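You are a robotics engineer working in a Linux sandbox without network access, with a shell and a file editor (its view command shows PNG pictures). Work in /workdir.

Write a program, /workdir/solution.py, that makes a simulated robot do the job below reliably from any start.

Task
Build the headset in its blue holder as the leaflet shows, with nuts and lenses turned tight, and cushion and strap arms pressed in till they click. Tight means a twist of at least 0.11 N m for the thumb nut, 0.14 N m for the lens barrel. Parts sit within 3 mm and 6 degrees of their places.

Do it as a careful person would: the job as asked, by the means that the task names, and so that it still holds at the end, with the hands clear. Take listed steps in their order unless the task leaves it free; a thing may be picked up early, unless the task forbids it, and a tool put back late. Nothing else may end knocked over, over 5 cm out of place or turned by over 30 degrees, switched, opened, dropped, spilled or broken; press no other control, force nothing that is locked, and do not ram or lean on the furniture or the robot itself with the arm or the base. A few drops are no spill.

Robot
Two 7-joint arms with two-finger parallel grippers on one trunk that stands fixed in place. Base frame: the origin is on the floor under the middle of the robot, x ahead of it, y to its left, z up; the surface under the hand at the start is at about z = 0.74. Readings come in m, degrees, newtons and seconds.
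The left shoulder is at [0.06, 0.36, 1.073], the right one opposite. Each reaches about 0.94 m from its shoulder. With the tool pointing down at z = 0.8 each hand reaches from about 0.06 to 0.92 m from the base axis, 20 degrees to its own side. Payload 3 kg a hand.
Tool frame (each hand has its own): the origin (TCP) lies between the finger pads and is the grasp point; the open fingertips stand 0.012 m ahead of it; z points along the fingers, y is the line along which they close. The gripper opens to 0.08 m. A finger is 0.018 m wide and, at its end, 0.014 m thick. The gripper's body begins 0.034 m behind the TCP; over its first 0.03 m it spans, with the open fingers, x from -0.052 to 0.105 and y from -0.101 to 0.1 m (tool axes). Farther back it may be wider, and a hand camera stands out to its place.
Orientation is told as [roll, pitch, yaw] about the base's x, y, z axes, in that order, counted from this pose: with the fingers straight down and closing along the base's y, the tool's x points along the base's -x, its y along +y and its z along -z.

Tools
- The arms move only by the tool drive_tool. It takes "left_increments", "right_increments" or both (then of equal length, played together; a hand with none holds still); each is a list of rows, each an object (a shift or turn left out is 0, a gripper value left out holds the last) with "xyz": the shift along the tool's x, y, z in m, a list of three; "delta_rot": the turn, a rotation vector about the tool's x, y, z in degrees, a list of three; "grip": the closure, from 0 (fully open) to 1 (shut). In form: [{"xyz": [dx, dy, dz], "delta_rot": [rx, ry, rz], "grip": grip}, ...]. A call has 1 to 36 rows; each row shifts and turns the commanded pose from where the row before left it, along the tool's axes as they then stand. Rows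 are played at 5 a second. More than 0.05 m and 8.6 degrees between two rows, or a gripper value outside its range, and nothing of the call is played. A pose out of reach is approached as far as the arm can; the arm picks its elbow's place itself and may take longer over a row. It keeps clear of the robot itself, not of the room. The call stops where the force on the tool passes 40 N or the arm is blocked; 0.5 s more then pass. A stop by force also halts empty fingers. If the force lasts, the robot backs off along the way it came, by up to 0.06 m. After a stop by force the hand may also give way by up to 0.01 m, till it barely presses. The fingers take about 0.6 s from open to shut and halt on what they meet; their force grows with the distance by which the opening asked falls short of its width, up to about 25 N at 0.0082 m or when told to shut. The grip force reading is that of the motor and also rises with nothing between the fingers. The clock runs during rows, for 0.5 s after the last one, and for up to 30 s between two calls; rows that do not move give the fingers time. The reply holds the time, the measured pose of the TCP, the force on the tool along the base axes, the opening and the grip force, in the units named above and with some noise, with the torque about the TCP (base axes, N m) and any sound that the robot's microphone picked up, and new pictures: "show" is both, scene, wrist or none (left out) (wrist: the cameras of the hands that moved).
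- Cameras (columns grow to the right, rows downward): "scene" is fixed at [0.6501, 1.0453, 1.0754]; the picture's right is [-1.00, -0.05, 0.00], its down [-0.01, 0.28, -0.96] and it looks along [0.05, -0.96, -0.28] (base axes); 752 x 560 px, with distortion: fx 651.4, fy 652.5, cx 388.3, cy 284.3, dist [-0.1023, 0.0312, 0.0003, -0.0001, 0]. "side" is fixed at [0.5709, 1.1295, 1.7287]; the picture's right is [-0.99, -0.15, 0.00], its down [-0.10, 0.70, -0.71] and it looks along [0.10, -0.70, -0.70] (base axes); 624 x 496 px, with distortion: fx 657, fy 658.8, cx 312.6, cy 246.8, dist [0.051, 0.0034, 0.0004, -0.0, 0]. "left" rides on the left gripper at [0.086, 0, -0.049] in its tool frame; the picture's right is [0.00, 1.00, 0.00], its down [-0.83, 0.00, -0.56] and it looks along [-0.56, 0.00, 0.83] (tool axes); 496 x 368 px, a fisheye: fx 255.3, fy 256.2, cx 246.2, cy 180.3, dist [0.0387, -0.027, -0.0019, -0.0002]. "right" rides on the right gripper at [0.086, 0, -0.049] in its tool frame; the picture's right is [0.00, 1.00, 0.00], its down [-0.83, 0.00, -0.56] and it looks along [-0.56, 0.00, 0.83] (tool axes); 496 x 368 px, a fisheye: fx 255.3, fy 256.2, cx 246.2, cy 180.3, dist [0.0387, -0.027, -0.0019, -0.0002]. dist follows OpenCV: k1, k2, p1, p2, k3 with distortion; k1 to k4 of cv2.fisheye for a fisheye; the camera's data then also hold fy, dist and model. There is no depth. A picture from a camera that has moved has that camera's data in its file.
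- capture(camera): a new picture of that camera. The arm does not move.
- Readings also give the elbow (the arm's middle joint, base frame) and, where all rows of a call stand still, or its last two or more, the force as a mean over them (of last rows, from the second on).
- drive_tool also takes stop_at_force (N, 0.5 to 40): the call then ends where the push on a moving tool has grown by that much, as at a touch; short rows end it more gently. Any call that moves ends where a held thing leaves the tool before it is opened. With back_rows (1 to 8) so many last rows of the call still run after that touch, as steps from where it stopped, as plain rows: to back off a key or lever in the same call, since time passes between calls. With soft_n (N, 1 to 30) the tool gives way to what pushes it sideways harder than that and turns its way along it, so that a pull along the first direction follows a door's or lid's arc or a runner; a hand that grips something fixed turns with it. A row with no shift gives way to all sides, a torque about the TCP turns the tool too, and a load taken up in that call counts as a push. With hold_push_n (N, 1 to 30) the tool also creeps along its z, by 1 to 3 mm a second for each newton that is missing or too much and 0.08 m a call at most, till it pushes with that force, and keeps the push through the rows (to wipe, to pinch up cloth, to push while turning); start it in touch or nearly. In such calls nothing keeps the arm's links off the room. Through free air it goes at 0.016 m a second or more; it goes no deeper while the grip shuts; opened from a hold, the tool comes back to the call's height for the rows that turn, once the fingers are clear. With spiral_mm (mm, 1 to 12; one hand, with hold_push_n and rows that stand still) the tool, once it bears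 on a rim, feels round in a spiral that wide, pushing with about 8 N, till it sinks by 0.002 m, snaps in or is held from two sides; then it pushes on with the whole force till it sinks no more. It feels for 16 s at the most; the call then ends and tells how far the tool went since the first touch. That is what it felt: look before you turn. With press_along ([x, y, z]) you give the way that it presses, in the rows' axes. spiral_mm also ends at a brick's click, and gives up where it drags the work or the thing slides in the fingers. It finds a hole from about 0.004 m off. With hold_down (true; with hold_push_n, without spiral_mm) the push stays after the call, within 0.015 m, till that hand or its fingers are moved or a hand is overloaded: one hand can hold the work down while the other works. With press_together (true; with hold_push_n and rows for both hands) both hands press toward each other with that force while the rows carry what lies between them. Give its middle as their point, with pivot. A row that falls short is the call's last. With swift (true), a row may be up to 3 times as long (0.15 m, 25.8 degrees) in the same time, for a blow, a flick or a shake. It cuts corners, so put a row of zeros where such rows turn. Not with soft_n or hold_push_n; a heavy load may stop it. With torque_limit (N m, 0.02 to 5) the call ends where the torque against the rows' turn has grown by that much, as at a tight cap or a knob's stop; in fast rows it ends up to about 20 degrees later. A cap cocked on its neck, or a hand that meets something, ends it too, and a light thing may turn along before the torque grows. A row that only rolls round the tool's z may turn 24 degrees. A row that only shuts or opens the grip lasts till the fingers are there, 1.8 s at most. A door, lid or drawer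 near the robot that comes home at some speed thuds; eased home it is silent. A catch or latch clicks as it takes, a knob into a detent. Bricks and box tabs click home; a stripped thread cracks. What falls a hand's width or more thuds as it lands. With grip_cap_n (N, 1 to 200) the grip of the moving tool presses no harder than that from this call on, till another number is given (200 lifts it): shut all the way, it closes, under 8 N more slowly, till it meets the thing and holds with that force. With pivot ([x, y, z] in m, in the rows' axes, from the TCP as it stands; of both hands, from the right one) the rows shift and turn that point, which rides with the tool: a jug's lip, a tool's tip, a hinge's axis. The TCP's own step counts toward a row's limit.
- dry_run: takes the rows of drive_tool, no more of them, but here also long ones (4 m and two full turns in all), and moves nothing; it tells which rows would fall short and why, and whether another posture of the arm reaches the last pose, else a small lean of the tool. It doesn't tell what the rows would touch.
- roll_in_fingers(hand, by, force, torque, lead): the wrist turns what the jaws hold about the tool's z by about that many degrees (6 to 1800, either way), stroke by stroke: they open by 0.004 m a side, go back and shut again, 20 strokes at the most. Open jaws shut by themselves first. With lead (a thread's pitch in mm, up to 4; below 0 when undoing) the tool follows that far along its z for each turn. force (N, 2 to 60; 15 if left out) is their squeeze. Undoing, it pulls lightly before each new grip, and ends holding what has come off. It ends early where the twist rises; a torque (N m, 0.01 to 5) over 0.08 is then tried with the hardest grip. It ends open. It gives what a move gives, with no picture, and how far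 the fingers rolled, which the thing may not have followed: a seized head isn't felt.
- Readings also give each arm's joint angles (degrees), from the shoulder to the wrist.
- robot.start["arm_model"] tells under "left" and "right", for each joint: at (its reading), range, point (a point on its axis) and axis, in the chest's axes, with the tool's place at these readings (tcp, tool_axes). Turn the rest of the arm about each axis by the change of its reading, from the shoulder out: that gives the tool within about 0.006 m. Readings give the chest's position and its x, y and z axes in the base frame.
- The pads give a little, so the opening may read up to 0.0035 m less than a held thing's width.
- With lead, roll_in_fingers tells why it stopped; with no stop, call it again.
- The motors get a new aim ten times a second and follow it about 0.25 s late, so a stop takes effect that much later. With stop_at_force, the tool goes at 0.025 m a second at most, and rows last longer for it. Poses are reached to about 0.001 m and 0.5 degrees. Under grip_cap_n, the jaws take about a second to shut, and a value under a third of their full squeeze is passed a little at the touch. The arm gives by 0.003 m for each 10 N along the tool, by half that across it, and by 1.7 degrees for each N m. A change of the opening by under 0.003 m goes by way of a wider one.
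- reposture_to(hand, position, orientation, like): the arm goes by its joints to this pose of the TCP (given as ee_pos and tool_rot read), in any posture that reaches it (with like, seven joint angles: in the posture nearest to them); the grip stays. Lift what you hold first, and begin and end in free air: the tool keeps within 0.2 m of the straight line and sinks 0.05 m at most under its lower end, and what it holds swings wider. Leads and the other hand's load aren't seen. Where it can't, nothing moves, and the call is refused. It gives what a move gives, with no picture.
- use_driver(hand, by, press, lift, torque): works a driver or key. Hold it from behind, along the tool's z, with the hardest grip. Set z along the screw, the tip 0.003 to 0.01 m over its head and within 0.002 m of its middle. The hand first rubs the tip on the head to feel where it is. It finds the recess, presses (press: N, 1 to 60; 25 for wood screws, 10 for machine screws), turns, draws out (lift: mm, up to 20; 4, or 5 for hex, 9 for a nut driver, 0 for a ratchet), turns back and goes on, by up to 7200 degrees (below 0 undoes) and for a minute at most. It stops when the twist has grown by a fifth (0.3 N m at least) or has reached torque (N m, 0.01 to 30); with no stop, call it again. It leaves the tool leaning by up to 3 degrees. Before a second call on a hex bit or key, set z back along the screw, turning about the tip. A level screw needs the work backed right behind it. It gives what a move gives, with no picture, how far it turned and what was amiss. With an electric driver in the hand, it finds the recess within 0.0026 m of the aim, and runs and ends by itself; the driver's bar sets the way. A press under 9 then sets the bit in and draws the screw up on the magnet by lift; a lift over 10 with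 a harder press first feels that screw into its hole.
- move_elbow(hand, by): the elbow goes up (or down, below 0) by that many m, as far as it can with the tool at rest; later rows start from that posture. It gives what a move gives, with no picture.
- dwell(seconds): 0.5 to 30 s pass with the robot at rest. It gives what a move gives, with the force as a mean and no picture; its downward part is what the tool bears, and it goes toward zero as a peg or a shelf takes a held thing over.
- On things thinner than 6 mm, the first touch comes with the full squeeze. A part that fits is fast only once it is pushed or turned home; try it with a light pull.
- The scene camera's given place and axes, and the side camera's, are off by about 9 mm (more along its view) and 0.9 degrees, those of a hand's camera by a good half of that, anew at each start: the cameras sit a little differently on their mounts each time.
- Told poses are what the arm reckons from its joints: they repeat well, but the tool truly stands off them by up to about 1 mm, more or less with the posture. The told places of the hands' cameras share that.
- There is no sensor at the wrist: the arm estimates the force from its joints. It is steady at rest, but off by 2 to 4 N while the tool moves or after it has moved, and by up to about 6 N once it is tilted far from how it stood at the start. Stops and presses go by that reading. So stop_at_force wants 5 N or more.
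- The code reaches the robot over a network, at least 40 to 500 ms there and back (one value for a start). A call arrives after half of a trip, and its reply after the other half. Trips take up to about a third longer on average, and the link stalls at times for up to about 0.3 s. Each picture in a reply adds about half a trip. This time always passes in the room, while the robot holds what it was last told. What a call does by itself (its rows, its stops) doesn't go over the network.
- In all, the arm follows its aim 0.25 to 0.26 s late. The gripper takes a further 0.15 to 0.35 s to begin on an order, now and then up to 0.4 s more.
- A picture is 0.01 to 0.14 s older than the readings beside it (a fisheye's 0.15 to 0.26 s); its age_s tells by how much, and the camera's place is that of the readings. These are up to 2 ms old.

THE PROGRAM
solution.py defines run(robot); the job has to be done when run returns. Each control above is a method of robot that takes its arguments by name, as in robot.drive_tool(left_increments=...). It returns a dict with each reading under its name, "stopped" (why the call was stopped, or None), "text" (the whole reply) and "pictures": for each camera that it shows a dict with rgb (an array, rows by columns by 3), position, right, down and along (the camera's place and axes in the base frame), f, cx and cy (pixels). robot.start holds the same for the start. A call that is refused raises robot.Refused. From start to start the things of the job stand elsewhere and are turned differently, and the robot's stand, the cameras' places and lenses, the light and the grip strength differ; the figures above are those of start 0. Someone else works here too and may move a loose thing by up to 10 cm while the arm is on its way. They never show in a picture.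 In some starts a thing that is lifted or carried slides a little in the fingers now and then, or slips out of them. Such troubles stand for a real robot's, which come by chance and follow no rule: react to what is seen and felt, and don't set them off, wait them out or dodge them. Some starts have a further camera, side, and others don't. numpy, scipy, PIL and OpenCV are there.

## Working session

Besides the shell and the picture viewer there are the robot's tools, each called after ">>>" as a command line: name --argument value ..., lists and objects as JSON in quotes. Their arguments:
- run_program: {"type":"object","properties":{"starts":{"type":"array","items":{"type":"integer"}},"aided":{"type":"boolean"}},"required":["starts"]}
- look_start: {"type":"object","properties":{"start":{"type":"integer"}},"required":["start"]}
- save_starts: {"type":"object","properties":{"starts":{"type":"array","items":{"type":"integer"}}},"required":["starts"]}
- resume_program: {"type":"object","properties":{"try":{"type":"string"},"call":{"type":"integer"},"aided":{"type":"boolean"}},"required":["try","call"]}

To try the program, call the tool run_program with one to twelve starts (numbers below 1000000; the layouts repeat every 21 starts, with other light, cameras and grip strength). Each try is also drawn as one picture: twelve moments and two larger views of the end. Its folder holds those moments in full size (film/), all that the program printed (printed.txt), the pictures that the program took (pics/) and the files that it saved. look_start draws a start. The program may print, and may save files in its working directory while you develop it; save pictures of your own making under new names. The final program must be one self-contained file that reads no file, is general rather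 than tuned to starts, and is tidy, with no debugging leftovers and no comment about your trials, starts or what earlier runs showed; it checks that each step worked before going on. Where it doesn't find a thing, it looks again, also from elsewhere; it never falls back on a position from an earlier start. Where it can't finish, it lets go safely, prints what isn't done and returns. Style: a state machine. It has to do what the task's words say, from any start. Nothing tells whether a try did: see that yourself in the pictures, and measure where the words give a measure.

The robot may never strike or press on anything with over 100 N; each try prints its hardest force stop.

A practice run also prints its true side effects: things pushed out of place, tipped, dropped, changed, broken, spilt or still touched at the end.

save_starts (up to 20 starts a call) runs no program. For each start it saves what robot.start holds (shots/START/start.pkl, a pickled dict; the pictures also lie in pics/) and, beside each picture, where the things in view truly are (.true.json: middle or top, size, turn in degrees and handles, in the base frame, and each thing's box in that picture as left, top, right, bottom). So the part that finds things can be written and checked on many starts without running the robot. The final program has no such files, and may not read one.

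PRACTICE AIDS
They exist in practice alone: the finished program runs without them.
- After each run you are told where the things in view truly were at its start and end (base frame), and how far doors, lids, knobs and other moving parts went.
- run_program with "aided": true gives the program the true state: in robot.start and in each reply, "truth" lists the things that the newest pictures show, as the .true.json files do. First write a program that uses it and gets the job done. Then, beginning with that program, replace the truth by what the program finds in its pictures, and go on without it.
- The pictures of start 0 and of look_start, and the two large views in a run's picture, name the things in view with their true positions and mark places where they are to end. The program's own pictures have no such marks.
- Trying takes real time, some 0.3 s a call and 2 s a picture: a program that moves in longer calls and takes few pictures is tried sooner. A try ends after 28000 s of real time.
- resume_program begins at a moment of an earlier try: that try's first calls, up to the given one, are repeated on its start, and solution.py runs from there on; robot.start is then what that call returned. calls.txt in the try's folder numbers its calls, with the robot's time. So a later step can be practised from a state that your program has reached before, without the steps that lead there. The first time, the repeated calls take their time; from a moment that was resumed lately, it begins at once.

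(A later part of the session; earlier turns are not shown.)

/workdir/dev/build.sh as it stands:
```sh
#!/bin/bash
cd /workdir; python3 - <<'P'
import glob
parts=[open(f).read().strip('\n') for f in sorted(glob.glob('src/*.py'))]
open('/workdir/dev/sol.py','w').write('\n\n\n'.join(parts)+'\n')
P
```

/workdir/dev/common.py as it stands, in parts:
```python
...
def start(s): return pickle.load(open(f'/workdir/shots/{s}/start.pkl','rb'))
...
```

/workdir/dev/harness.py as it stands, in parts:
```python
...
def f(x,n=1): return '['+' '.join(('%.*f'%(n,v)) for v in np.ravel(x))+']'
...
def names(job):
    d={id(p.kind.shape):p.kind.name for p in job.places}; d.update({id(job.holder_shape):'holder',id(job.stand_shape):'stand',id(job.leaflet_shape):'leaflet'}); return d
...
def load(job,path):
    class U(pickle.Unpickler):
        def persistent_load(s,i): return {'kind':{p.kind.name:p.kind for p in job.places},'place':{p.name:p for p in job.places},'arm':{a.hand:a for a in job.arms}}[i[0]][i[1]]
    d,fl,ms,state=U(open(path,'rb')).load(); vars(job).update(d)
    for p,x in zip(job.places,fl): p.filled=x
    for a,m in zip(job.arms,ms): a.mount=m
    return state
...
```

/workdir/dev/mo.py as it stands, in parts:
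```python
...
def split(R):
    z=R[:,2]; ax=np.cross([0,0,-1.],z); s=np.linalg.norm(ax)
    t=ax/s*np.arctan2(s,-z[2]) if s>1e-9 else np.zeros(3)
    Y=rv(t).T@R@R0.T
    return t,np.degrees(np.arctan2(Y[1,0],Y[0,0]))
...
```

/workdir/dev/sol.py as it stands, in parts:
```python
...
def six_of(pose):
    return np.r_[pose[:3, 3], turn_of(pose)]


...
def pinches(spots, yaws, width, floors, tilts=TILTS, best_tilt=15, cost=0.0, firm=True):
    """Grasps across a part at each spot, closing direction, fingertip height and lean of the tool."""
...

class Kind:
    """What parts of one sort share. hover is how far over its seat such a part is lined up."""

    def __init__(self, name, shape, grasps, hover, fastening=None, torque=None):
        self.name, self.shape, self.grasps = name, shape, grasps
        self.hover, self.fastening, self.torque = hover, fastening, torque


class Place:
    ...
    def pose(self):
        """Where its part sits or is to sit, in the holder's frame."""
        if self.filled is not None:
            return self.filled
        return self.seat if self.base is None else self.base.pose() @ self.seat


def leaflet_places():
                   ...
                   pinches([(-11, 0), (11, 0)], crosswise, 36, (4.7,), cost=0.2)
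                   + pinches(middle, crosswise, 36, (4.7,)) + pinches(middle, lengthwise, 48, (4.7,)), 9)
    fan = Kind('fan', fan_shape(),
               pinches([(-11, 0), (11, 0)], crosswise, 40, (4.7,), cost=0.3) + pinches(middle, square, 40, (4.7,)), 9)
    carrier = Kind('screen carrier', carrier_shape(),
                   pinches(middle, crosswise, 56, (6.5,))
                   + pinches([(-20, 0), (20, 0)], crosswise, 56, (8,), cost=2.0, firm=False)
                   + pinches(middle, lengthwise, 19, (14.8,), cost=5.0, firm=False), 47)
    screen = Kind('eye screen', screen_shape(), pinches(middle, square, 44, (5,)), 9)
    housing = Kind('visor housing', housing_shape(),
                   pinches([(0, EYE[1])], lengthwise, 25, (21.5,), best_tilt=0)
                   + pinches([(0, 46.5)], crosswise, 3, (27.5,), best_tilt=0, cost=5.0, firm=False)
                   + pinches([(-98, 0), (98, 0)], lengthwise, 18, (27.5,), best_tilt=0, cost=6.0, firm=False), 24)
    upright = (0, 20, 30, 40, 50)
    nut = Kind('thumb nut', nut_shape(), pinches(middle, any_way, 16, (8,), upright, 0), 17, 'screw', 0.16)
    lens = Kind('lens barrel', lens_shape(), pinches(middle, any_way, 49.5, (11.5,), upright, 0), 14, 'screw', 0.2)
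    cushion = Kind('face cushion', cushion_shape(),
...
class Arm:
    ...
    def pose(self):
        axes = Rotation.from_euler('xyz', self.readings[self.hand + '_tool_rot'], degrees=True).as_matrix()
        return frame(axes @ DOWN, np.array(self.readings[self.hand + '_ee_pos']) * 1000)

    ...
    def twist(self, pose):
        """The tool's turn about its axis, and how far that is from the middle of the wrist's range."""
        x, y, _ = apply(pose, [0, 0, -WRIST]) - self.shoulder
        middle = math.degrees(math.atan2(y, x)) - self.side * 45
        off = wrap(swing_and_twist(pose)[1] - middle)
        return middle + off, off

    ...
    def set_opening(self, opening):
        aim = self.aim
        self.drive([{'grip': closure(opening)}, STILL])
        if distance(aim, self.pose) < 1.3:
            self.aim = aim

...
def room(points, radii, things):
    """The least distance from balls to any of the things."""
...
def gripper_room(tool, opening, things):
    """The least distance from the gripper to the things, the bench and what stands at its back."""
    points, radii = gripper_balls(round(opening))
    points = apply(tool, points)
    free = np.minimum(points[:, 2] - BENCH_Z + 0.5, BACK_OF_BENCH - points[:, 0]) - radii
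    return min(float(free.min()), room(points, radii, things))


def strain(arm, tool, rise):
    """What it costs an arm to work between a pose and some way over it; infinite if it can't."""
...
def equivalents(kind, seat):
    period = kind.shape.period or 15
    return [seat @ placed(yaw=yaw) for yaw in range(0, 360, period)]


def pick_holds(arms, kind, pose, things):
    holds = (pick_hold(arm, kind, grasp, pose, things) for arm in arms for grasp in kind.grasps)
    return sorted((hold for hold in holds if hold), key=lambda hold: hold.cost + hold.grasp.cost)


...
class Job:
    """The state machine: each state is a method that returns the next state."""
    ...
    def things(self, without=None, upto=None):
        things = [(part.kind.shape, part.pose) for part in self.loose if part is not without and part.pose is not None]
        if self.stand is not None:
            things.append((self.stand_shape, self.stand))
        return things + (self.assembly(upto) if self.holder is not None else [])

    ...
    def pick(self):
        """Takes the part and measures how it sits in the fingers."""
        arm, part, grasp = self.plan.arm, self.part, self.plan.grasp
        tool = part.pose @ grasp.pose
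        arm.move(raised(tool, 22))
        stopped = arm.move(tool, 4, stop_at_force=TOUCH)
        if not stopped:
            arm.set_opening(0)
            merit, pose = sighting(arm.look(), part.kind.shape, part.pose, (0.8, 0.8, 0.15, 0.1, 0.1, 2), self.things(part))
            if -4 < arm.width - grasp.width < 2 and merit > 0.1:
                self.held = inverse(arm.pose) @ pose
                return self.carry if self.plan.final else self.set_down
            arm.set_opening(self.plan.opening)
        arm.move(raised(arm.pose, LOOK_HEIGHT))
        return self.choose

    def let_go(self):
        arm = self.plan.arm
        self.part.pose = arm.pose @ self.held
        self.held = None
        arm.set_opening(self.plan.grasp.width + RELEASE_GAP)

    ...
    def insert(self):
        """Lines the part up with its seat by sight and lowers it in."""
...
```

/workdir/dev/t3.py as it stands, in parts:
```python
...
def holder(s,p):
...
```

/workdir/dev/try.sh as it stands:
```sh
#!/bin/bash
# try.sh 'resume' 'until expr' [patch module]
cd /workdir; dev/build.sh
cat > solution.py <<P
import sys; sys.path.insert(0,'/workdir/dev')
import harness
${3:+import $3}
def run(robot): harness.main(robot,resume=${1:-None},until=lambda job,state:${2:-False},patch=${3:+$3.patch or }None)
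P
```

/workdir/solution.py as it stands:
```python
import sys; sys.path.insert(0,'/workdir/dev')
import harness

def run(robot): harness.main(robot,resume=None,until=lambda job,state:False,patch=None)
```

```bash
cd /workdir && grep -v "^CHOOSE\|^CARRY\|^PICK" runs/010_start5/log.txt | sed -n '/mounts/,$p' | cut -c1-190
```

```text
  mounts ['[1.32 2.55 6.64 -0.51 0.25 0.20]', '[4.30 -0.16 -4.54 0.11 0.44 0.02]'] holder [760.09 -0.32 740.00 0.00 0.00 -89.95]
  parts [('module', '[603 254 -6]'), ('module', '[580 -25 125]'), ('board', '[791 453 154]'), ('fan', '[700 286 75]'), ('battery', '[647 130 123]'), ('carrier', '[823 218 -84]'), ('screen', 
FIND_LEAFLET @34
  #35 80s L 28r  [778.0 -0.2 1028.9] [0.3 -9.8 -0.3] w80.0 F [3.1 0.0 -1.1] Tz -0.20 q7 29 
  leaflet [927.3 -35.0 740.1 0.0 -0.0 -89.8]
APPROACH @36 left camera module <- strap arm left tilt 20 stage cost 1.3 open 38.5 [663.1 6.5 -109.5]
  #37 88s L 23r  [654.5 -15.4 802.6] [0.0 19.8 -109.6] w38.5 F [2.6 1.2 1.3] Tz 0.10 q7 -54 
     fit p38 strap arm sup 0.65 n137 [0.29 1.72 -0.22 -0.00 0.01 -0.14]
  #39 90s L 3r  [656.8 -16.1 779.1] [0.0 19.8 -109.6] w38.5 F [2.0 -0.2 0.6] Tz 0.19 q7 -54 
  #40 92s L 7r saf=8.0 [657.3 -16.0 757.7] [0.0 19.8 -109.6] w38.4 F [2.3 0.0 2.2] Tz 0.08 q7 -54 
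  #41 94s L 2r  [657.3 -16.0 757.8] [0.0 19.8 -109.6] w24.2 F [2.9 -0.3 2.1] Tz 0.07 q7 -54 
     fit p42 strap arm sup 0.40 n112 [0.05 0.61 -0.03 -0.00 0.01 0.12]
SET_DOWN @42
  #43 98s L 20r  [607.2 200.6 774.3] pg[-0.21 0.03 16.43 -0.09 -0.09 -0.13] w24.2 F [0.3 0.0 1.1] Tz -0.11 q7 -104 
  #44 100s L 7r saf=8.0 [607.6 200.5 758.1] pg[-0.15 0.43 0.23 -0.09 -0.09 -0.03] w24.2 F [0.1 0.5 0.8] Tz -0.09 q7 -100 
  #45 102s L 2r  [607.6 200.4 758.1] [-0.4 19.9 179.7] w29.3 F [0.4 0.8 0.4] Tz -0.08 q7 -99 
  #46 104s L 5r  [607.4 200.1 803.4] [-0.4 19.9 179.7] w29.3 F [-0.1 -0.7 -1.3] Tz -0.12 q7 -109 
APPROACH @46 left camera module <- camera module left tilt 30 final cost 1.1 open 30 [603.0 253.7 -5.8]
  #47 113s L 36r  [603.5 247.8 807.1] [-16.8 20.5 49.2] w29.3 F [-0.3 -1.2 -0.4] Tz 0.04 q7 26 
  #48 115s L 7r  [603.2 254.7 808.4] [-0.1 29.7 84.3] w29.3 F [1.5 0.3 -1.4] Tz -0.10 q7 54 
     fit p49 camera module sup 0.80 n65 [-0.44 -1.34 -0.04 -0.00 0.00 -0.27]
  #50 116s L 3r  [602.7 254.3 785.1] [-0.1 29.8 84.0] w29.3 F [-0.1 -0.5 -1.7] Tz 0.07 q7 52 
  #51 118s L 7r saf=8.0 [602.9 253.3 762.5] [-0.1 29.8 83.8] w29.3 F [0.7 1.6 -1.5] Tz -0.14 q7 51 
  #52 120s L 2r  [602.9 253.4 762.5] [-0.1 29.8 83.8] w15.4 F [0.8 1.8 -1.4] Tz -0.12 q7 51 
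     fit p53 camera module sup 0.68 n48 [0.28 -0.15 0.01 -0.00 0.00 -0.62]
  #54 128s L 36r  [700.8 91.5 795.9] pg[-34.23 -23.19 24.21 -9.08 -30.55 49.24] w15.4 F [-0.5 1.4 -0.5] Tz 0.00 q7 -67 
  #55 131s L 11r  [725.3 47.1 796.7] pg[-0.39 -0.02 22.21 0.20 -0.09 0.13] w15.4 F [1.1 0.0 -0.2] Tz -0.02 q7 -103 
INSERT @55
     fit p56 camera module sup 0.72 n49 [-0.04 0.04 0.02 -0.01 0.08 -0.00]
     fit p56 camera module sup 0.72 n48 [-0.05 0.05 0.12 0.01 0.37 -0.03]
     fit p56 holder sup 0.80 n489 [0.31 0.06 0.22 0.01 -0.03 -0.01]
  #57 132s L 2r  [724.8 46.2 789.5] pg[0.25 -0.51 14.84 0.27 -0.05 0.14] w15.4 F [1.5 -0.8 0.5] Tz -0.07 q7 -102 
  #58 135s L 10r saf=8.0 [725.8 46.3 774.6] pg[0.07 0.33 -0.07 -0.13 0.12 0.14] w15.4 F [0.7 0.4 3.9] Tz 0.01 q7 -102 
     fit p59 camera module sup 0.71 n40 [0.02 0.03 0.01 0.00 -0.00 -0.02]
     fit p59 camera module sup 0.72 n41 [0.03 0.03 -0.00 -0.00 -0.02 -0.05]
     fit p59 holder sup 0.81 n424 [-0.13 0.00 -0.10 0.01 -0.01 0.00]
  #60 136s L 2r  [725.5 46.0 772.2] [-0.2 29.6 -179.5] w21.1 F [0.9 -0.3 -0.6] Tz 0.01 q7 -102 
INSPECT @60
  #61 138s L 4r  [725.3 46.3 813.0] [-0.2 29.7 -179.5] w21.4 F [1.1 -3.1 -0.6] Tz 0.08 q7 -105 
     fit p62 holder sup 0.80 n504 [-0.03 0.07 0.11 0.02 -0.01 -0.06]
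     fit p62 camera module sup 0.73 n78 [0.04 -0.01 0.19 -0.00 -0.00 0.02]
     fit p62 camera module sup 0.79 n79 [0.13 -0.96 1.86 -1.20 -0.45 0.18]
APPROACH @62 right camera module <- camera module left tilt 30 final cost 1.1 open 30 [580.5 -25.0 124.7]
  #63 143s L 14r  [579.1 -25.4 807.8] [0.0 30.1 -145.6] w30.4 F [1.6 -1.7 -0.2] Tz 0.22 q7 -62 
     fit p64 camera module sup 0.78 n65 [0.39 -0.90 -0.00 -0.00 -0.00 1.62]
  #65 144s L 3r  [579.7 -24.8 785.0] [0.0 30.0 -143.6] w30.4 F [2.5 -1.7 0.5] Tz 0.22 q7 -59 
  #66 146s L 7r saf=8.0 [579.9 -24.5 763.3] [0.0 30.0 -143.6] w30.4 F [3.0 0.3 1.2] Tz 0.09 q7 -58 
  #67 148s L 2r  [579.9 -24.4 763.4] [0.0 30.0 -143.6] w15.4 F [2.7 0.4 1.5] Tz 0.09 q7 -58 
     fit p68 camera module sup 0.75 n48 [0.34 0.20 0.01 -0.00 0.00 1.14]
  #69 152s L 13r  [725.5 -46.2 797.3] pg[-1.03 -0.29 21.66 0.06 -0.22 -0.02] w15.4 F [0.0 -0.6 -0.4] Tz 0.06 q7 -105 
INSERT @69
     fit p70 camera module sup 0.68 n48 [-0.02 -0.03 -0.01 -0.01 0.05 0.01]
     fit p70 camera module sup 0.69 n48 [0.14 -0.03 -0.24 0.01 0.37 -0.03]
     fit p70 holder sup 0.72 n555 [-0.23 -0.36 -0.13 0.02 0.00 0.05]
  #71 153s L 2r  [725.3 -47.3 789.4] pg[0.23 -0.13 13.90 0.08 -0.22 0.03] w15.4 F [0.4 -1.2 0.4] Tz -0.07 q7 -105 
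  #72 155s L 9r saf=8.0 [725.6 -47.8 775.3] pg[0.73 0.20 -0.20 0.18 -0.22 -0.07] w15.4 F [1.2 0.3 4.0] Tz 0.04 q7 -104 
     fit p73 camera module sup 0.67 n48 [0.11 0.03 0.01 0.00 -0.13 -0.00]
     fit p73 camera module sup 0.68 n47 [0.09 0.02 -0.12 -0.02 -0.67 0.01]
     fit p73 holder sup 0.71 n478 [0.41 0.02 0.09 0.02 -0.01 0.01]
  #74 157s L 2r  [725.4 -47.4 773.2] [0.1 29.7 178.9] w21.4 F [0.6 0.0 1.7] Tz 0.08 q7 -105 
INSPECT @74
  #75 158s L 4r  [724.9 -47.3 813.4] [0.1 29.7 179.0] w21.4 F [-0.9 0.5 -0.4] Tz -0.10 q7 -107 
     fit p76 holder sup 0.76 n574 [-0.26 0.19 -0.23 0.01 0.00 -0.00]
     fit p76 camera module sup 0.79 n73 [-0.35 -0.18 -0.02 -0.01 -0.04 -0.06]
     fit p76 camera module sup 0.82 n82 [-0.34 -0.69 0.46 -1.23 -0.19 -0.38]
APPROACH @76 main board <- main board left tilt 10 final cost 0.4 open 30 [791.4 453.0 154.0]
  #77 167s L 36r  [783.4 387.0 836.0] [-6.9 3.8 31.6] w30.4 F [2.0 0.6 -1.9] Tz -0.02 q7 21 
  #78 170s L 10r  [792.1 453.3 806.0] [-0.2 9.7 64.1] w30.4 F [0.6 -0.8 -0.9] Tz -0.14 q7 47 
     fit p79 main board sup 0.73 n415 [-0.37 -0.23 -0.24 -0.03 0.00 0.02]
  #80 171s L 3r  [791.7 453.4 781.6] [-0.1 10.3 64.1] w30.4 F [0.5 0.0 0.0] Tz -0.07 q7 46 
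  #81 173s L 7r saf=8.0 [792.4 453.7 759.7] [-0.1 10.0 63.8] w30.4 F [1.1 -1.5 -0.4] Tz -0.16 q7 46 
  #82 175s L 2r  [792.4 453.7 759.7] [-0.1 10.0 63.8] w15.4 F [1.4 -1.6 -0.5] Tz -0.11 q7 46 
     fit p83 main board sup 0.65 n302 [-0.31 -0.12 -0.21 0.03 0.02 -0.04]
  #84 183s L 36r  [766.9 38.5 829.1] pg[-37.66 1.38 54.28 -1.52 -4.22 20.70] w15.4 F [1.5 -0.2 -0.6] Tz 0.00 q7 -118 
  #85 184s L 5r  [764.4 -0.1 830.9] pg[-0.30 -0.79 56.02 0.03 -0.13 0.19] w15.4 F [0.9 -1.1 -2.1] Tz -0.07 q7 -135 
INSERT @85
     fit p86 main board sup 0.68 n304 [0.26 0.10 -0.35 0.06 0.01 0.06]
     fit p86 main board sup 0.68 n299 [0.35 0.11 -0.49 0.07 -0.06 0.07]
     fit p86 holder sup 0.81 n208 [-0.05 -0.17 -0.07 0.00 -0.00 -0.01]
  #87 186s L 2r  [764.6 -0.2 824.2] pg[-0.10 -0.81 49.04 -0.37 0.01 -0.20] w15.4 F [1.7 -0.8 -1.5] Tz -0.07 q7 -136 
  #88 192s L 27r saf=8.0 [766.1 -0.2 775.8] pg[-0.18 0.74 0.64 0.03 0.11 -0.18] w15.4 F [0.3 -0.8 2.7] Tz 0.15 q7 -135 
     fit p89 main board sup 0.57 n290 [-0.01 0.08 -0.10 0.11 -0.16 -0.00]
     fit p89 main board sup 0.56 n295 [-0.07 0.05 -0.12 0.14 -0.33 0.01]
     fit p89 holder sup 0.75 n352 [0.17 -0.02 0.30 0.00 -0.01 -0.08]
  #90 194s L 2r  [766.5 -0.1 775.6] [-0.1 10.1 179.6] w21.1 F [0.4 -1.1 2.6] Tz 0.11 q7 -135 
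INSPECT @90
  #91 195s L 4r  [766.5 -0.1 813.9] [-0.2 10.1 179.6] w21.4 F [1.8 -1.2 -1.4] Tz -0.05 q7 -136 
     fit p92 holder sup 0.75 n425 [0.03 0.44 -0.02 -0.01 0.02 -0.00]
     fit p92 main board sup 0.62 n389 [0.47 0.42 0.13 -0.01 -0.04 -0.11]
     fit p92 main board sup 0.63 n388 [0.54 0.52 0.21 -0.09 0.02 -0.17]
APPROACH @92 fan <- fan left tilt 10 stage cost 2.3 open 54 [700.3 286.0 74.6]
  #93 204s L 32r  [700.1 285.9 802.5] [0.0 9.9 -15.4] w54.2 F [1.8 -0.3 0.5] Tz -0.10 q7 -6 
     fit p94 fan sup 0.76 n92 [1.38 1.42 -0.11 0.01 -0.00 -0.04]
  #95 205s L 3r  [699.7 288.1 779.5] [0.0 9.9 -15.4] w54.2 F [1.6 -0.1 0.6] Tz -0.10 q7 -6 
  #96 208s L 7r saf=8.0 [699.9 287.6 757.5] [0.0 9.9 -15.4] w54.2 F [1.5 1.8 -0.1] Tz -0.01 q7 -6 
  #97 209s L 2r  [699.9 287.6 757.4] [0.0 9.9 -15.4] w39.4 F [1.8 1.7 0.2] Tz -0.02 q7 -6 
     fit p98 fan sup 0.54 n71 [0.21 0.25 -0.08 0.01 0.00 0.43]
SET_DOWN @98
  #99 214s L 19r  [630.1 -1.0 773.2] pg[0.24 0.31 15.72 0.20 -0.19 0.38] w39.4 F [2.1 1.0 1.4] Tz -0.04 q7 -41 
  #100 216s L 7r saf=8.0 [630.0 -0.8 757.5] pg[-0.00 0.07 0.02 -0.20 -0.09 -0.05] w39.4 F [1.7 2.2 0.8] Tz 0.04 q7 -41 
  #101 217s L 2r  [630.2 -0.7 756.5] [-0.2 9.8 -90.4] w45.4 F [1.9 2.1 0.4] Tz 0.00 q7 -41 
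  #102 219s L 4r  [630.5 -0.5 801.5] [-0.2 9.8 -90.5] w45.4 F [1.1 0.6 -0.5] Tz -0.11 q7 -42 
APPROACH @102 fan <- fan right tilt -10 final cost 2.2 open 54 [630.1 0.0 -0.0]
  #103 224s L 22r  [400.2 470.1 1010.4] [-0.1 0.1 -0.2] w45.4 F [2.4 -2.0 -1.7] Tz -0.09 q7 -15 
  #104 231s R 31r  [620.0 -0.6 801.9] [0.2 -10.1 180.0] w54.0 F [0.7 -1.9 1.1] Tz 0.16 q7 -137 
     fit p105 fan sup 0.53 n92 [0.62 -0.47 -0.07 -0.01 -0.01 -0.66]
  #106 233s R 3r  [620.7 -1.0 779.6] [0.2 -10.1 179.1] w54.0 F [1.4 -1.3 0.7] Tz 0.24 q7 -136 
  #107 235s R 7r saf=8.0 [620.7 -1.1 757.3] [0.2 -10.1 179.1] w54.0 F [-0.4 0.6 0.8] Tz 0.06 q7 -136 
  #108 237s R 2r  [620.7 -1.1 757.5] [0.1 -10.1 179.1] w39.1 F [-0.7 -0.9 0.5] Tz -0.07 q7 -136 
     fit p109 fan sup 0.52 n77 [0.21 -1.25 -0.08 -0.00 -0.02 -1.34]
  #110 242s R 22r  [766.5 -29.8 791.6] pg[0.48 0.10 16.81 0.09 0.03 0.17] w39.1 F [2.2 -0.9 0.5] Tz 0.00 q7 -68 
INSERT @110
     fit p111 fan sup 0.46 n73 [-0.04 0.11 -0.15 -0.04 -0.05 -0.01]
     fit p111 fan sup 0.53 n72 [0.31 -0.03 -0.41 -0.20 -0.72 0.13]
     fit p111 holder sup 0.47 n586 [-0.75 -0.49 -0.05 -0.02 0.01 -0.03]
  #112 244s R 2r  [765.5 -28.3 783.3] pg[-0.56 -0.48 8.18 -0.08 -0.06 -0.01] w39.1 F [1.0 -0.4 1.7] Tz 0.16 q7 -67 
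  #113 246s R 7r saf=8.0 [766.9 -28.8 775.8] pg[-0.13 0.96 0.64 0.12 0.14 -0.04] w39.1 F [0.6 -0.9 4.9] Tz 0.19 q7 -67 
     fit p114 fan sup 0.27 n56 [0.02 0.06 -0.00 0.03 -0.00 -0.05]
     fit p114 fan sup 0.31 n72 [0.13 -0.12 5.52 -0.08 -0.30 0.16]
     fit p114 holder sup 0.40 n574 [-0.06 0.28 0.11 -0.02 0.01 -0.05]
  #115 248s R 2r  [766.5 -29.2 775.2] [0.2 -9.4 90.9] w45.4 F [-0.2 -0.4 4.9] Tz -0.01 q7 -67 
INSPECT @115
  #116 249s R 4r  [765.6 -29.5 812.3] [0.1 -9.5 90.9] w45.1 F [-0.7 -0.8 -1.6] Tz 0.09 q7 -67 
     fit p117 holder sup 0.54 n786 [-0.13 -0.66 -0.01 0.01 0.00 -0.09]
     fit p117 fan sup 0.28 n73 [-0.05 0.18 0.09 -0.00 -0.00 0.01]
     fit p117 fan sup 0.40 n90 [-1.58 -0.46 8.71 -0.56 -1.05 0.23]
APPROACH @117 battery <- battery left tilt -10 final cost 2.1 open 50 [647.0 129.7 123.5]
  #118 255s R 22r  [400.1 -469.2 1012.3] [-0.2 0.1 0.1] w45.1 F [0.2 -0.6 -1.3] Tz 0.16 q7 -16 
  #119 259s L 19r  [653.0 121.2 802.1] [0.2 -9.9 -56.7] w50.3 F [1.2 -1.0 -0.1] Tz -0.02 q7 -39 
     fit p120 battery sup 0.68 n107 [0.90 -0.61 -0.17 -0.00 -0.02 0.09]
  #121 261s L 3r  [653.1 122.1 779.6] [-0.1 -10.0 -56.3] w50.3 F [1.6 -0.3 -1.5] Tz -0.07 q7 -39 
  #122 263s L 7r saf=8.0 [653.5 122.1 758.2] [-0.1 -10.0 -56.4] w50.3 F [-0.2 -0.1 -1.0] Tz -0.03 q7 -39 
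  #123 265s L 2r  [653.5 122.1 758.2] [-0.1 -10.0 -56.4] w35.0 F [-0.6 0.0 -1.0] Tz -0.01 q7 -39 
     fit p124 battery sup 0.59 n91 [0.25 -0.39 -0.09 0.01 -0.01 0.48]
  #125 269s L 16r  [766.1 28.9 791.7] pg[-0.49 0.43 16.18 0.01 -0.16 0.17] w35.0 F [1.0 -0.3 -1.3] Tz -0.03 q7 -67 
INSERT @125
     fit p126 battery sup 0.63 n85 [0.10 0.13 -0.10 0.00 0.13 -0.01]
     fit p126 battery sup 0.67 n84 [0.44 0.21 -0.42 -0.01 0.34 -0.06]
     fit p126 holder sup 0.57 n562 [1.04 0.23 -0.14 0.01 0.00 -0.02]
  #127 270s L 2r  [765.9 27.6 784.5] pg[-0.17 0.14 9.03 0.00 -0.03 0.07] w35.0 F [1.8 0.5 -1.5] Tz -0.04 q7 -67 
  #128 272s L 7r saf=8.0 [766.2 27.7 776.2] pg[-0.34 0.38 0.77 -0.09 0.17 0.16] w35.0 F [0.6 1.6 5.1] Tz -0.04 q7 -67 
     fit p129 battery sup 0.69 n70 [0.12 0.08 -0.20 0.05 0.17 -0.09]
     fit p129 battery sup 0.67 n71 [0.37 0.09 -0.36 -0.06 0.31 -0.14]
     fit p129 holder sup 0.50 n528 [0.02 -0.09 0.18 0.01 0.00 -0.00]
  #130 275s L 2r  [766.3 27.8 776.1] [-0.1 -9.9 -90.4] w41.0 F [2.1 1.4 0.5] Tz -0.13 q7 -67 
INSPECT @130
  #131 276s L 4r  [766.2 27.4 813.7] [-0.1 -9.9 -90.4] w41.0 F [1.8 -0.3 -0.2] Tz -0.28 q7 -66 
     fit p132 holder sup 0.60 n813 [0.10 0.14 -0.20 0.00 -0.00 -0.01]
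     fit p132 battery sup 0.74 n89 [0.05 -0.67 0.35 0.03 -0.22 0.09]
     fit p132 battery sup 0.78 n99 [0.66 -0.69 0.77 -0.06 -1.16 0.20]
APPROACH @132 screen carrier <- screen carrier left tilt -20 final cost 1.5 open 70 [823.1 217.8 -83.7]
  #133 280s L 14r  [823.9 218.5 805.1] [0.3 -20.0 -84.0] w70.0 F [-0.4 -0.8 0.2] Tz 0.02 q7 -82 
     fit p134 screen carrier sup 0.64 n255 [0.97 0.21 -0.05 -0.00 0.02 -0.00]
  #135 282s L 3r  [822.5 217.6 782.4] [0.3 -20.0 -84.0] w70.0 F [0.4 0.5 0.4] Tz -0.05 q7 -83 
  #136 284s L 7r saf=8.0 [823.3 218.0 760.8] [-0.2 -20.1 -83.8] w70.0 F [1.5 -0.9 0.4] Tz 0.00 q7 -83 
  #137 286s L 2r  [823.3 218.1 760.8] [-0.2 -20.1 -83.8] w55.3 F [1.5 -1.4 0.5] Tz -0.03 q7 -83 
     fit p138 screen carrier sup 0.52 n172 [-0.17 -0.09 -0.04 -0.00 -0.01 -0.10]
  #139 289s L 13r  [766.0 0.7 833.0] pg[-0.35 0.31 55.10 -0.01 -0.09 -0.11] w55.3 F [0.7 0.4 -0.6] Tz -0.09 q7 -70 
INSERT @139
     fit p140 screen carrier sup 0.50 n173 [-0.02 0.01 0.01 0.07 -0.04 -0.07]
     fit p140 screen carrier sup 0.50 n173 [-0.02 -0.01 0.02 0.08 -0.06 -0.09]
     fit p140 holder sup 0.60 n62 [-0.45 -0.17 0.20 -0.01 0.00 -0.00]
  #141 290s L 2r  [766.2 0.9 825.1] pg[-0.12 0.69 47.01 0.07 -0.14 -0.07] w55.3 F [-0.4 0.3 0.8] Tz -0.03 q7 -70 
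  #142 294s L 26r saf=8.0 [766.6 0.8 809.1] pg[-0.03 1.03 31.01 -0.03 -0.14 -0.11] w55.3 F [-0.1 0.3 0.8] Tz -0.02 q7 -71 STOP 13 force
  #143 298s L 20r saf=24.0 [765.7 0.8 806.5] pg[-0.13 0.14 28.40 -0.03 0.16 0.39] w55.3 F [-1.1 -0.7 -1.6] Tz 0.02 q7 -70 
  #144 299s L 2r  [765.7 0.8 806.5] pg[-0.13 0.14 28.40 -0.03 0.16 0.39] w55.3 F [-1.0 -0.7 -1.7] Tz 0.00 q7 -70 
  #145 304s L 17r saf=8.0 [765.4 1.1 778.6] pg[-0.52 -0.18 0.50 0.07 0.36 -0.07] w55.3 F [-3.0 -1.6 4.9] Tz 0.13 q7 -71 
     fit p146 screen carrier sup 0.52 n148 [-0.26 0.16 0.12 0.22 -0.17 -0.05]
     fit p146 screen carrier sup 0.53 n148 [-0.28 0.17 0.18 0.29 -0.22 -0.02]
     fit p146 holder sup 0.43 n180 [-0.39 -0.05 -0.40 0.02 0.00 -0.02]
  #147 306s L 2r  [765.4 1.3 778.5] [-0.2 -19.8 -90.4] w61.3 F [-2.0 -0.9 -0.2] Tz 0.17 q7 -71 
INSPECT @147
  #148 307s L 4r  [765.2 1.9 815.5] [-0.3 -20.3 -90.3] w61.3 F [-0.3 -2.5 -1.0] Tz -0.03 q7 -71 
     fit p149 holder sup 0.58 n452 [-0.07 -0.07 0.17 0.00 -0.01 0.10]
     fit p149 screen carrier sup 0.68 n250 [0.01 0.16 0.73 -0.01 0.07 -0.07]
     fit p149 screen carrier sup 0.69 n251 [-0.16 0.19 0.84 0.07 0.09 -0.08]
APPROACH @149 left eye screen <- eye screen left tilt -10 final cost 1.7 open 58 [582.9 455.2 5.8]
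  #150 313s L 22r  [583.6 456.1 804.3] [0.2 -9.9 -84.3] w58.3 F [-0.8 0.7 -0.4] Tz 0.16 q7 -101 
     fit p151 eye screen sup 0.62 n153 [0.03 0.41 -0.18 -0.00 -0.00 0.12]
  #152 315s L 3r  [583.1 456.5 781.3] [0.2 -9.9 -84.3] w58.3 F [-0.6 0.8 -0.1] Tz 0.03 q7 -101 
  #153 317s L 7r saf=8.0 [583.3 456.6 758.9] [0.2 -9.9 -84.3] w58.3 F [0.6 0.7 -0.3] Tz -0.05 q7 -100 
  #154 319s L 2r  [583.3 456.6 759.0] [0.2 -9.9 -84.3] w43.0 F [0.6 0.7 -0.1] Tz -0.04 q7 -100 
     fit p155 eye screen sup 0.53 n123 [0.83 0.42 -0.09 -0.01 0.00 -0.31]
  #156 325s L 24r  [766.0 33.0 806.4] pg[-0.27 -0.11 16.28 -0.11 -0.08 0.14] w43.0 F [0.5 -1.0 0.3] Tz -0.04 q7 -65 
INSERT @156
     fit p157 eye screen sup 0.57 n122 [-0.08 -0.04 -0.32 -0.00 -0.12 0.01]
     fit p157 eye screen sup 0.63 n121 [0.27 -0.08 -0.44 0.06 -0.56 0.05]
     fit p157 holder sup 0.52 n503 [0.18 -0.10 0.19 0.01 -0.02 -0.04]
  #158 326s L 2r  [766.1 32.4 799.6] pg[0.05 0.08 8.99 0.08 0.02 -0.18] w43.0 F [-0.6 -0.7 0.0] Tz -0.16 q7 -65 
  #159 328s L 7r saf=8.0 [766.0 32.9 791.7] pg[-0.49 -0.07 1.09 -0.02 0.12 -0.10] w43.0 F [-1.0 -0.5 -0.4] Tz -0.22 q7 -65 STOP 6 force
     fit p160 eye screen sup 0.55 n98 [0.00 -0.08 -0.02 -0.00 0.07 -0.02]
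     fit p160 eye screen sup 0.63 n100 [0.36 0.08 0.42 0.06 -2.91 0.08]
     fit p160 holder sup 0.51 n528 [-0.06 0.27 0.50 0.01 -0.01 0.00]
  #161 330s L 2r  [766.1 33.1 791.7] [0.3 -9.7 -90.2] w49.0 F [-1.1 -0.1 -1.2] Tz -0.16 q7 -65 
INSPECT @161
  #162 331s L 4r  [766.3 32.7 831.9] [0.3 -9.7 -90.2] w49.0 F [1.1 -0.4 -0.7] Tz -0.05 q7 -65 
     fit p163 holder sup 0.58 n798 [0.19 -0.40 -0.39 0.01 0.01 -0.02]
     fit p163 eye screen sup 0.66 n136 [-0.06 -0.50 0.49 -0.13 0.00 -0.02]
     fit p163 eye screen sup 0.67 n136 [-0.06 -0.67 0.49 -0.51 -0.10 -0.04]
STUCK no hand can take the eye screen
```

```bash
cd /workdir && cat dev/t14.py dev/plantest.py; cat > dev/ck.py <<'E'
import sys,os; sys.path.insert(0,'/workdir/dev')
os.chdir('/tmp')
import harness, glob, common
from sol import *
def job_at(r,n=None):
    d=glob.glob('/workdir/runs/%03d_*'%int(r))[0]
    if n is None: n=max(int(f.split('/')[-1][:-4]) for f in glob.glob(d+'/ck/*.pkl'))
    class R: start=dict(common.start(0),pictures={})
    job=Job(R); st=harness.load(job,d+'/ck/%d.pkl'%n); return job,st
E
cat > dev/t19.py <<'E'
from ck import *
job,st=job_at(10); print(st)
part=[p for p in job.loose if p.kind.name=='eye screen'][0]; print(six_of(part.pose))
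N=harness.names(job); th=job.things(part)
for arm in job.arms[:1]:
  for g in part.kind.grasps:
    tool=part.pose@g.pose; s=strain(arm,tool,70)
    if s<math.inf: print(arm.hand,g.tilt,'yaw %.0f'%arm.twist(tool)[0],'strain %.1f'%s,'self %.1f'%gripper_room(tool,58,[(part.kind.shape,part.pose)]),[(N[id(t[0])],round(gripper_room(tool,49,[t]),1)) for t in th if gripper_room(tool,49,[t])<4])
E
cd dev; python3 t19.py
```

```text
exec(open('plantest.py').read().split('for s in map')[0])
def why(s,name,which=0):
    H=placed(761,round(LAY[s][0][1,3]/50)*50,740,-90); i=[p.name for p in places].index(name); pl=places[i]
    later={p.kind.name for p in places[i:]}; loose=[(KS[NAME[k]],p) for k,p in truth(s) if NAME[k] in later]
    fixed=[(SH['holder'],H),(ST,placed(955,H[1,3],740,-90)@LEAN)]+[(p.kind.shape,H@p.pose()) for p in places[:i]]
    for k,p in loose:
        if k is not pl.kind: continue
        th=fixed+[(q.shape,r) for q,r in loose if r is not p]; hs=pick_holds(arms,k,p,th)
        R=[(round(gripper_room(p@g.pose,g.width+5,th),1),round(gripper_room(p@g.pose,g.width+5,[(k.shape,p)]),1),a.hand[0],g.tilt,round(a.spare_reach(p@g.pose))) for a in arms for g in k.grasps if strain(a,p@g.pose,70)<1e9]
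        print(s,name,six_of(p)[[0,1]],round(yaw_of(p)),'holds',len(hs),'reachable',sorted(R)[::-1][:3],'best reach %.0f'%max(a.spare_reach(p@g.pose) for a in arms for g in k.grasps))
    E=[(round(drop_cost(a,pl.kind,g,goal,th,True),1),a.hand[0],g.tilt,round(a.spare_reach(goal@g.pose)),round(a.spare_twist(goal@g.pose)),round(gripper_room(goal@g.pose,g.width+5,th),1)) for a in arms for g in pl.kind.grasps for goal in equivalents(pl.kind,H@pl.pose())[:4]]
    print('   end',sorted(E,key=lambda e:(e[0],-e[3]))[:4])
why(0,'right strap arm'); why(0,'left thumb nut'); why(11,'left thumb nut'); why(7,'left lens barrel'); why(4,'left eye screen'); why(18,'left eye screen'); why(1,'face cushion')
for s in 1,2,3,8,13,15,17,18,20: why(s,'screen carrier')
for s in 1,2,7,10,12,13: why(s,'visor housing')
from dv import *
import time,sys
LAY=pickle.load(open('/workdir/dev/layouts.pkl','rb')); ST=stand_shape()
NAME={'board':'main board','battery':'battery','fan':'fan','carrier':'screen carrier','housing':'visor housing','camera':'camera module','screen':'eye screen','nut':'thumb nut','lens':'lens barrel','strap':'strap arm','cushion':'face cushion'}
places=leaflet_places(); KS={p.kind.name:p.kind for p in places}
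rd={'chest position':[0,0,1.073]}; arms=[Arm(None,h,rd) for h in ('left','right')]
for s in map(int,sys.argv[1:]):
    t0=time.time(); H=placed(761,round(LAY[s][0][1,3]/50)*50,740,-90); loose=[[KS[NAME[k]],p] for k,p in truth(s)]
    fixed=[(SH['holder'],H),(ST,placed(955,H[1,3],740,-90)@LEAN)]; out=[]
    for l in loose:
        n=max(i for i,p in enumerate(places) if p.kind is l[0]); oth=[(k.shape,p) for k,p in loose if p is not l[1]]; A=[(p.kind.shape,H@p.pose()) for p in places[:n]]
        if A and not within_grasp(arms,l[0],l[1],fixed+A) and gripper_room(l[1]@frame(DOWN,[0,0,20]),100,fixed+A)<1e9 and np.linalg.norm(l[1][:2,3]-H[:2,3])<230:
            hs=pick_holds(arms,l[0],l[1],fixed+oth); P=staged_plan(arms,hs,l[0],l[1],H@places[n].pose(),fixed+oth,fixed+oth+A)
            out.append('[%s %s]'%(l[0].name.split()[-1][:3],'%s%d/%.0f'%(P.arm.hand[0].upper(),P.grasp.tilt,P.cost) if P else 'NONE'))
            if P: l[1]=P.goal
    for pl in places:
        seat=H@pl.pose(); txt=''
        for it in range(3):
            C=[(plan_move(arms,pl.kind,l[1],seat,fixed+[(k.shape,p) for k,p in loose if p is not l[1]]),i) for i,l in enumerate(loose) if l[0] is pl.kind]
            if not any(c[0] for c in C): txt+='NONE'; i=C[0][1]; break
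            P,i=min((c for c in C if c[0]),key=lambda c:c[0].cost+(0 if c[0].final else 3))
            txt+='%s%d/%.0f'%(P.arm.hand[0].upper(),P.grasp.tilt,P.cost)
            if P.final: break
            txt+='>'; loose[i][1]=P.goal
        loose.pop(i); fixed.append((pl.kind.shape,seat)); out.append(pl.kind.name.split()[-1][:3]+':'+txt)
    print(s,'y%d'%H[1,3],' '.join(out),'%.0fs'%(time.time()-t0),flush=True)
choose
[927.29 263.34 740.     0.     0.   118.52]
left 40 yaw -151 strain 3.2 self 5.5 [('stand', -14.3)]
left 50 yaw -151 strain 1.9 self 2.1 [('visor housing', 2.1), ('thumb nut', 2.1), ('thumb nut', 2.1), ('lens barrel', 2.1), ('lens barrel', 2.1), ('face cushion', 2.1), ('strap arm', 2.1), ('strap arm', 2.1), ('stand', -12.6), ('holder', 2.1), ('camera module', 2.1), ('camera module', 2.1), ('main board', 2.1), ('fan', 2.1), ('battery', 2.1), ('screen carrier', 2.1), ('eye screen', 2.1)]
```

```bash
cd /workdir && cat > dev/sub.py <<'E'
def sub(f,a,b,n=None):
    f=f if '/' in f else __import__('glob').glob('/workdir/src/%s*.py'%f)[0]
    s=open(f).read(); assert a in s,(f,a); assert n or s.count(a)==1,(f,a,s.count(a)); open(f,'w').write(s.replace(a,b))
def cut(f,a,b,new):
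    f=f if '/' in f else __import__('glob').glob('/workdir/src/%s*.py'%f)[0]
    s=open(f).read(); i=s.index(a); j=s.index(b,i) if b else len(s); open(f,'w').write(s[:i]+new+s[j:])
E
cd dev; python3 - <<'E'
from sub import *
sub('35','''class Kind:''','''def skewed(yaws, width, floor):
    """Grasps across a flat part that close at a slant to its sides, for when nothing else has room."""
    grasps = []
    for skew in -30, -15, 15, 30:
        slant = math.radians(abs(skew))
        grasps += pinches([(0, 0)], [yaw + skew for yaw in yaws], (width + 2 * FINGER_HALF * math.sin(slant)) / math.cos(slant),
                          (floor,), (0, 20, 40, 50), cost=4 + abs(skew) / 5, firm=False)
    return grasps


class Kind:''')
sub('35',"pinches(middle, square, 44, (5,)), 9)","pinches(middle, square, 44, (4,)) + skewed(square, 44, 2.5), 9)")
sub('70',"if -4 < arm.width - grasp.width < 2 and merit > 0.1:","if -(4 if grasp.firm else 20) < arm.width - grasp.width < 2 and arm.width > 1 and merit > 0.1:")
sub('70',"(0.8, 0.8, 0.15, 0.1, 0.1, 2), self.things(part))","(0.8, 0.8, 0.15, 0.1, 0.1, 2) if grasp.firm else (8, 8, 0.15, 0.1, 0.1, 15), self.things(part))")
sub('70',"arm.set_opening(self.plan.grasp.width + RELEASE_GAP)","arm.set_opening(max(arm.width, self.plan.grasp.width) + RELEASE_GAP)")
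E
cd ..; dev/try.sh "('010_start5',163)" "state=='screw'"
```

```text
(no output)
```

>>> resume_program --try "010_start5" --call 163

```text
start 5: the program ran to its end; ended at 332 s after 0 calls; force stops 0; side effects: none; picture: runs/011_start5/film.png
truly, at the start (base frame, m): main board middle [0.792, 0.453, 0.746], turned 154.0 degrees; flat battery middle [0.647, 0.131, 0.745], turned -57.0 degrees; cooling fan middle [0.699, 0.288, 0.745], turned 75.0 degrees; screen carrier middle [0.823, 0.218, 0.749], turned -84.0 degrees; visor housing middle [0.848, -0.279, 0.757], turned -86.0 degrees; camera module middle [0.581, -0.024, 0.748], turned 126.0 degrees; eye screen middle [0.582, 0.456, 0.745], turned 6.0 degrees; camera module middle [0.603, 0.253, 0.748], turned -8.0 degrees; eye screen middle [0.926, 0.264, 0.745], turned -59.0 degrees; thumb nut middle [0.836, -0.14, 0.748], turned -37.0 degrees; lens barrel middle [0.584, -0.13, 0.751], turned -61.0 degrees; strap arm middle [0.578, 0.095, 0.745], turned 99.0 degrees; thumb nut middle [0.678, -0.453, 0.748], turned -76.0 degrees; lens barrel middle [0.581, -0.288, 0.751], turned -120.0 degrees; strap arm middle [0.665, 0.006, 0.745], turned -109.0 degrees; face cushion middle [0.703, -0.251, 0.767], turned -78.0 degrees
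truly, at the end (base frame, m): main board middle [0.766, 0.001, 0.762], turned -90.0 degrees; flat battery middle [0.766, 0.039, 0.763], turned -90.0 degrees; cooling fan middle [0.765, -0.038, 0.763], turned -90.0 degrees; screen carrier middle [0.765, 0.001, 0.767], turned -90.0 degrees; visor housing middle [0.848, -0.279, 0.757], turned -86.0 degrees; camera module middle [0.725, -0.046, 0.76], turned 90.0 degrees; eye screen middle [0.766, 0.033, 0.778], turned 0.0 degrees; camera module middle [0.725, 0.048, 0.76], turned 90.0 degrees; eye screen middle [0.926, 0.264, 0.745], turned -59.0 degrees; thumb nut middle [0.836, -0.14, 0.748], turned -37.0 degrees; lens barrel middle [0.584, -0.13, 0.751], turned -61.0 degrees; strap arm middle [0.578, 0.095, 0.745], turned 99.0 degrees; thumb nut middle [0.678, -0.453, 0.748], turned -76.0 degrees; lens barrel middle [0.581, -0.288, 0.751], turned -120.0 degrees; strap arm middle [0.63, 0.201, 0.745], turned 180.0 degrees; face cushion middle [0.703, -0.251, 0.767], turned -78.0 degrees
STUCK no hand can take the eye screen
done ['left eye screen'] calls 163 real 1
```

```bash
cd /workdir && cat > dev/lg.sh <<'E'
#!/bin/bash
# lg.sh RUN [from-pattern] [width]
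grep -v "^CHOOSE\|^CARRY\|^PICK" /workdir/runs/$(printf %03d $1)_*/log.txt | sed -n "/${2:-.}/,\$p" | cut -c1-${3:-170}
E
chmod +x dev/lg.sh; dev/lg.sh 11
```

```text
resumed ('010_start5', 163) choose
STUCK no hand can take the eye screen
```

```bash
cd /workdir/dev && sed -i 's/gripper_room(tool,58,/gripper_room(tool,min(80,g.width+9),/; s/gripper_room(tool,49,/gripper_room(tool,g.width+5,/g; s/<4\])/<1.9][:3])/' t19.py && python3 t19.py
```

```text
choose
[927.29 263.34 740.     0.     0.   118.52]
left 40 yaw -151 strain 3.3 self 4.2 [('stand', -14.8)]
left 50 yaw -151 strain 2.0 self 1.1 [('visor housing', 1.1), ('thumb nut', 1.1), ('thumb nut', 1.1)]
left 40 yaw -181 strain 1.3 self 3.0 []
left 50 yaw -181 strain 1.0 self -0.4 [('visor housing', -0.4), ('thumb nut', -0.4), ('thumb nut', -0.4)]
left 40 yaw -166 strain 1.7 self 3.0 []
left 50 yaw -166 strain 1.0 self -0.4 [('visor housing', -0.4), ('thumb nut', -0.4), ('thumb nut', -0.4)]
```

```bash
cd /workdir/dev && cat > t20.py <<'E'
from ck import *
job,st=job_at(10)
part=[p for p in job.loose if p.kind.name=='eye screen'][0]; th=job.things(part); k=part.kind; N=harness.names(job)
seat=job.holder@job.places[7].pose()
print(len(pick_holds(job.arms,k,part.pose,th)))
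for a in job.arms:
  for g in k.grasps[:8]:
    for goal in equivalents(k,seat):
        tool=goal@g.pose; s=strain(a,tool,34)
        if s<9: print(a.hand,g.tilt,'%.0f'%a.twist(tool)[0],'%.1f'%s,[(N[id(t[0])],round(gripper_room(tool,g.width+5,[t]),1)) for t in th if gripper_room(tool,g.width+5,[t])<1.9][:3])
E
python3 t20.py | head -40
```

```text
2
left -20 -0 0.0 [('holder', -0.9), ('screen carrier', 0.5)]
left -20 -90 0.4 [('holder', -3.5), ('screen carrier', 0.5)]
left -10 -0 0.4 [('holder', -1.3), ('screen carrier', 0.5)]
left -10 -90 1.9 [('screen carrier', 0.5)]
left 10 -180 0.4 [('holder', -1.3), ('screen carrier', 0.5)]
left 20 -180 0.0 [('holder', -0.9), ('screen carrier', 0.5)]
left 30 -180 0.0 [('holder', -0.5), ('screen carrier', 0.5)]
left 40 -180 0.0 [('holder', -0.9), ('screen carrier', 0.5)]
left 50 90 1.9 [('holder', -1.5), ('screen carrier', -0.2), ('eye screen', -8.4)]
left 50 -180 0.0 [('holder', -1.2), ('screen carrier', 0.5)]
right -20 -0 0.0 [('holder', -0.9), ('screen carrier', 0.5)]
right -20 90 0.0 [('screen carrier', 0.5)]
right -10 -0 0.0 [('holder', -1.3), ('screen carrier', 0.5)]
right -10 90 0.0 [('screen carrier', 0.5)]
right 0 -0 0.4 [('holder', -1.0), ('screen carrier', 0.5)]
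right 0 90 0.4 [('screen carrier', 0.5)]
right 0 180 0.4 [('holder', -1.0), ('screen carrier', 0.5)]
right 10 90 2.3 [('screen carrier', 0.5)]
right 10 180 0.0 [('holder', -1.3), ('screen carrier', 0.5)]
right 20 180 0.0 [('holder', -0.9), ('screen carrier', 0.5)]
right 30 180 0.0 [('holder', -0.5), ('screen carrier', 0.5)]
right 30 -90 1.9 [('screen carrier', 0.5)]
right 40 180 0.0 [('holder', -0.9), ('screen carrier', 0.5)]
right 40 -90 1.6 [('holder', -3.8), ('screen carrier', 0.5)]
right 50 180 0.0 [('holder', -1.2), ('screen carrier', 0.5)]
right 50 -90 1.4 [('holder', -5.2), ('screen carrier', 0.5)]
```

```bash
cd /workdir && sed -i 's/pinches(middle, square, 44, (4,))/pinches(middle, square, 44, (4.5,))/' src/35_parts.py && dev/try.sh "('010_start5',163)" "state=='screw'"
```

```text
(no output)
```

>>> resume_program --try "010_start5" --call 163

```text
start 5: the program ran to its end; ended at 468 s after 67 calls; force stops 0; side effects: hs nut1 is still touched; picture: runs/012_start5/film.png
truly, at the start (base frame, m): main board middle [0.792, 0.453, 0.746], turned 154.0 degrees; flat battery middle [0.647, 0.131, 0.745], turned -57.0 degrees; cooling fan middle [0.699, 0.288, 0.745], turned 75.0 degrees; screen carrier middle [0.823, 0.218, 0.749], turned -84.0 degrees; visor housing middle [0.848, -0.279, 0.757], turned -86.0 degrees; camera module middle [0.581, -0.024, 0.748], turned 126.0 degrees; eye screen middle [0.582, 0.456, 0.745], turned 6.0 degrees; camera module middle [0.603, 0.253, 0.748], turned -8.0 degrees; eye screen middle [0.926, 0.264, 0.745], turned -59.0 degrees; thumb nut middle [0.836, -0.14, 0.748], turned -37.0 degrees; lens barrel middle [0.584, -0.13, 0.751], turned -61.0 degrees; strap arm middle [0.578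, 0.095, 0.745], turned 99.0 degrees; thumb nut middle [0.678, -0.453, 0.748], turned -76.0 degrees; lens barrel middle [0.581, -0.288, 0.751], turned -120.0 degrees; strap arm middle [0.665, 0.006, 0.745], turned -109.0 degrees; face cushion middle [0.703, -0.251, 0.767], turned -78.0 degrees
truly, at the end (base frame, m): main board middle [0.767, 0.001, 0.762], turned -90.0 degrees; screen carrier middle [0.767, 0.001, 0.767], turned -90.0 degrees; visor housing middle [0.761, 0.001, 0.779], turned -90.0 degrees; eye screen middle [0.768, 0.033, 0.778], turned 0.0 degrees; camera module middle [0.727, 0.047, 0.76], turned 90.0 degrees; eye screen middle [0.768, -0.031, 0.778], turned 0.0 degrees; thumb nut middle [0.836, -0.14, 0.748], turned -37.0 degrees; lens barrel middle [0.584, -0.13, 0.751], turned -61.0 degrees; strap arm middle [0.578, 0.095, 0.745], turned 99.0 degrees; thumb nut middle [0.761, 0.073, 0.801], turned -157.0 degrees; lens barrel middle [0.581, -0.288, 0.751], turned -120.0 degrees; strap arm middle [0.63, 0.201, 0.745], turned 180.0 degrees; face cushion middle [0.703, -0.251, 0.767], turned -78.0 degrees; front cover middle [0.761, 0.0, 0.775], turned -90.0 degrees; leaflet middle [1.024, -0.035, 0.873], turned -90.0 degrees
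done ['visor housing'] calls 230 real 111
```

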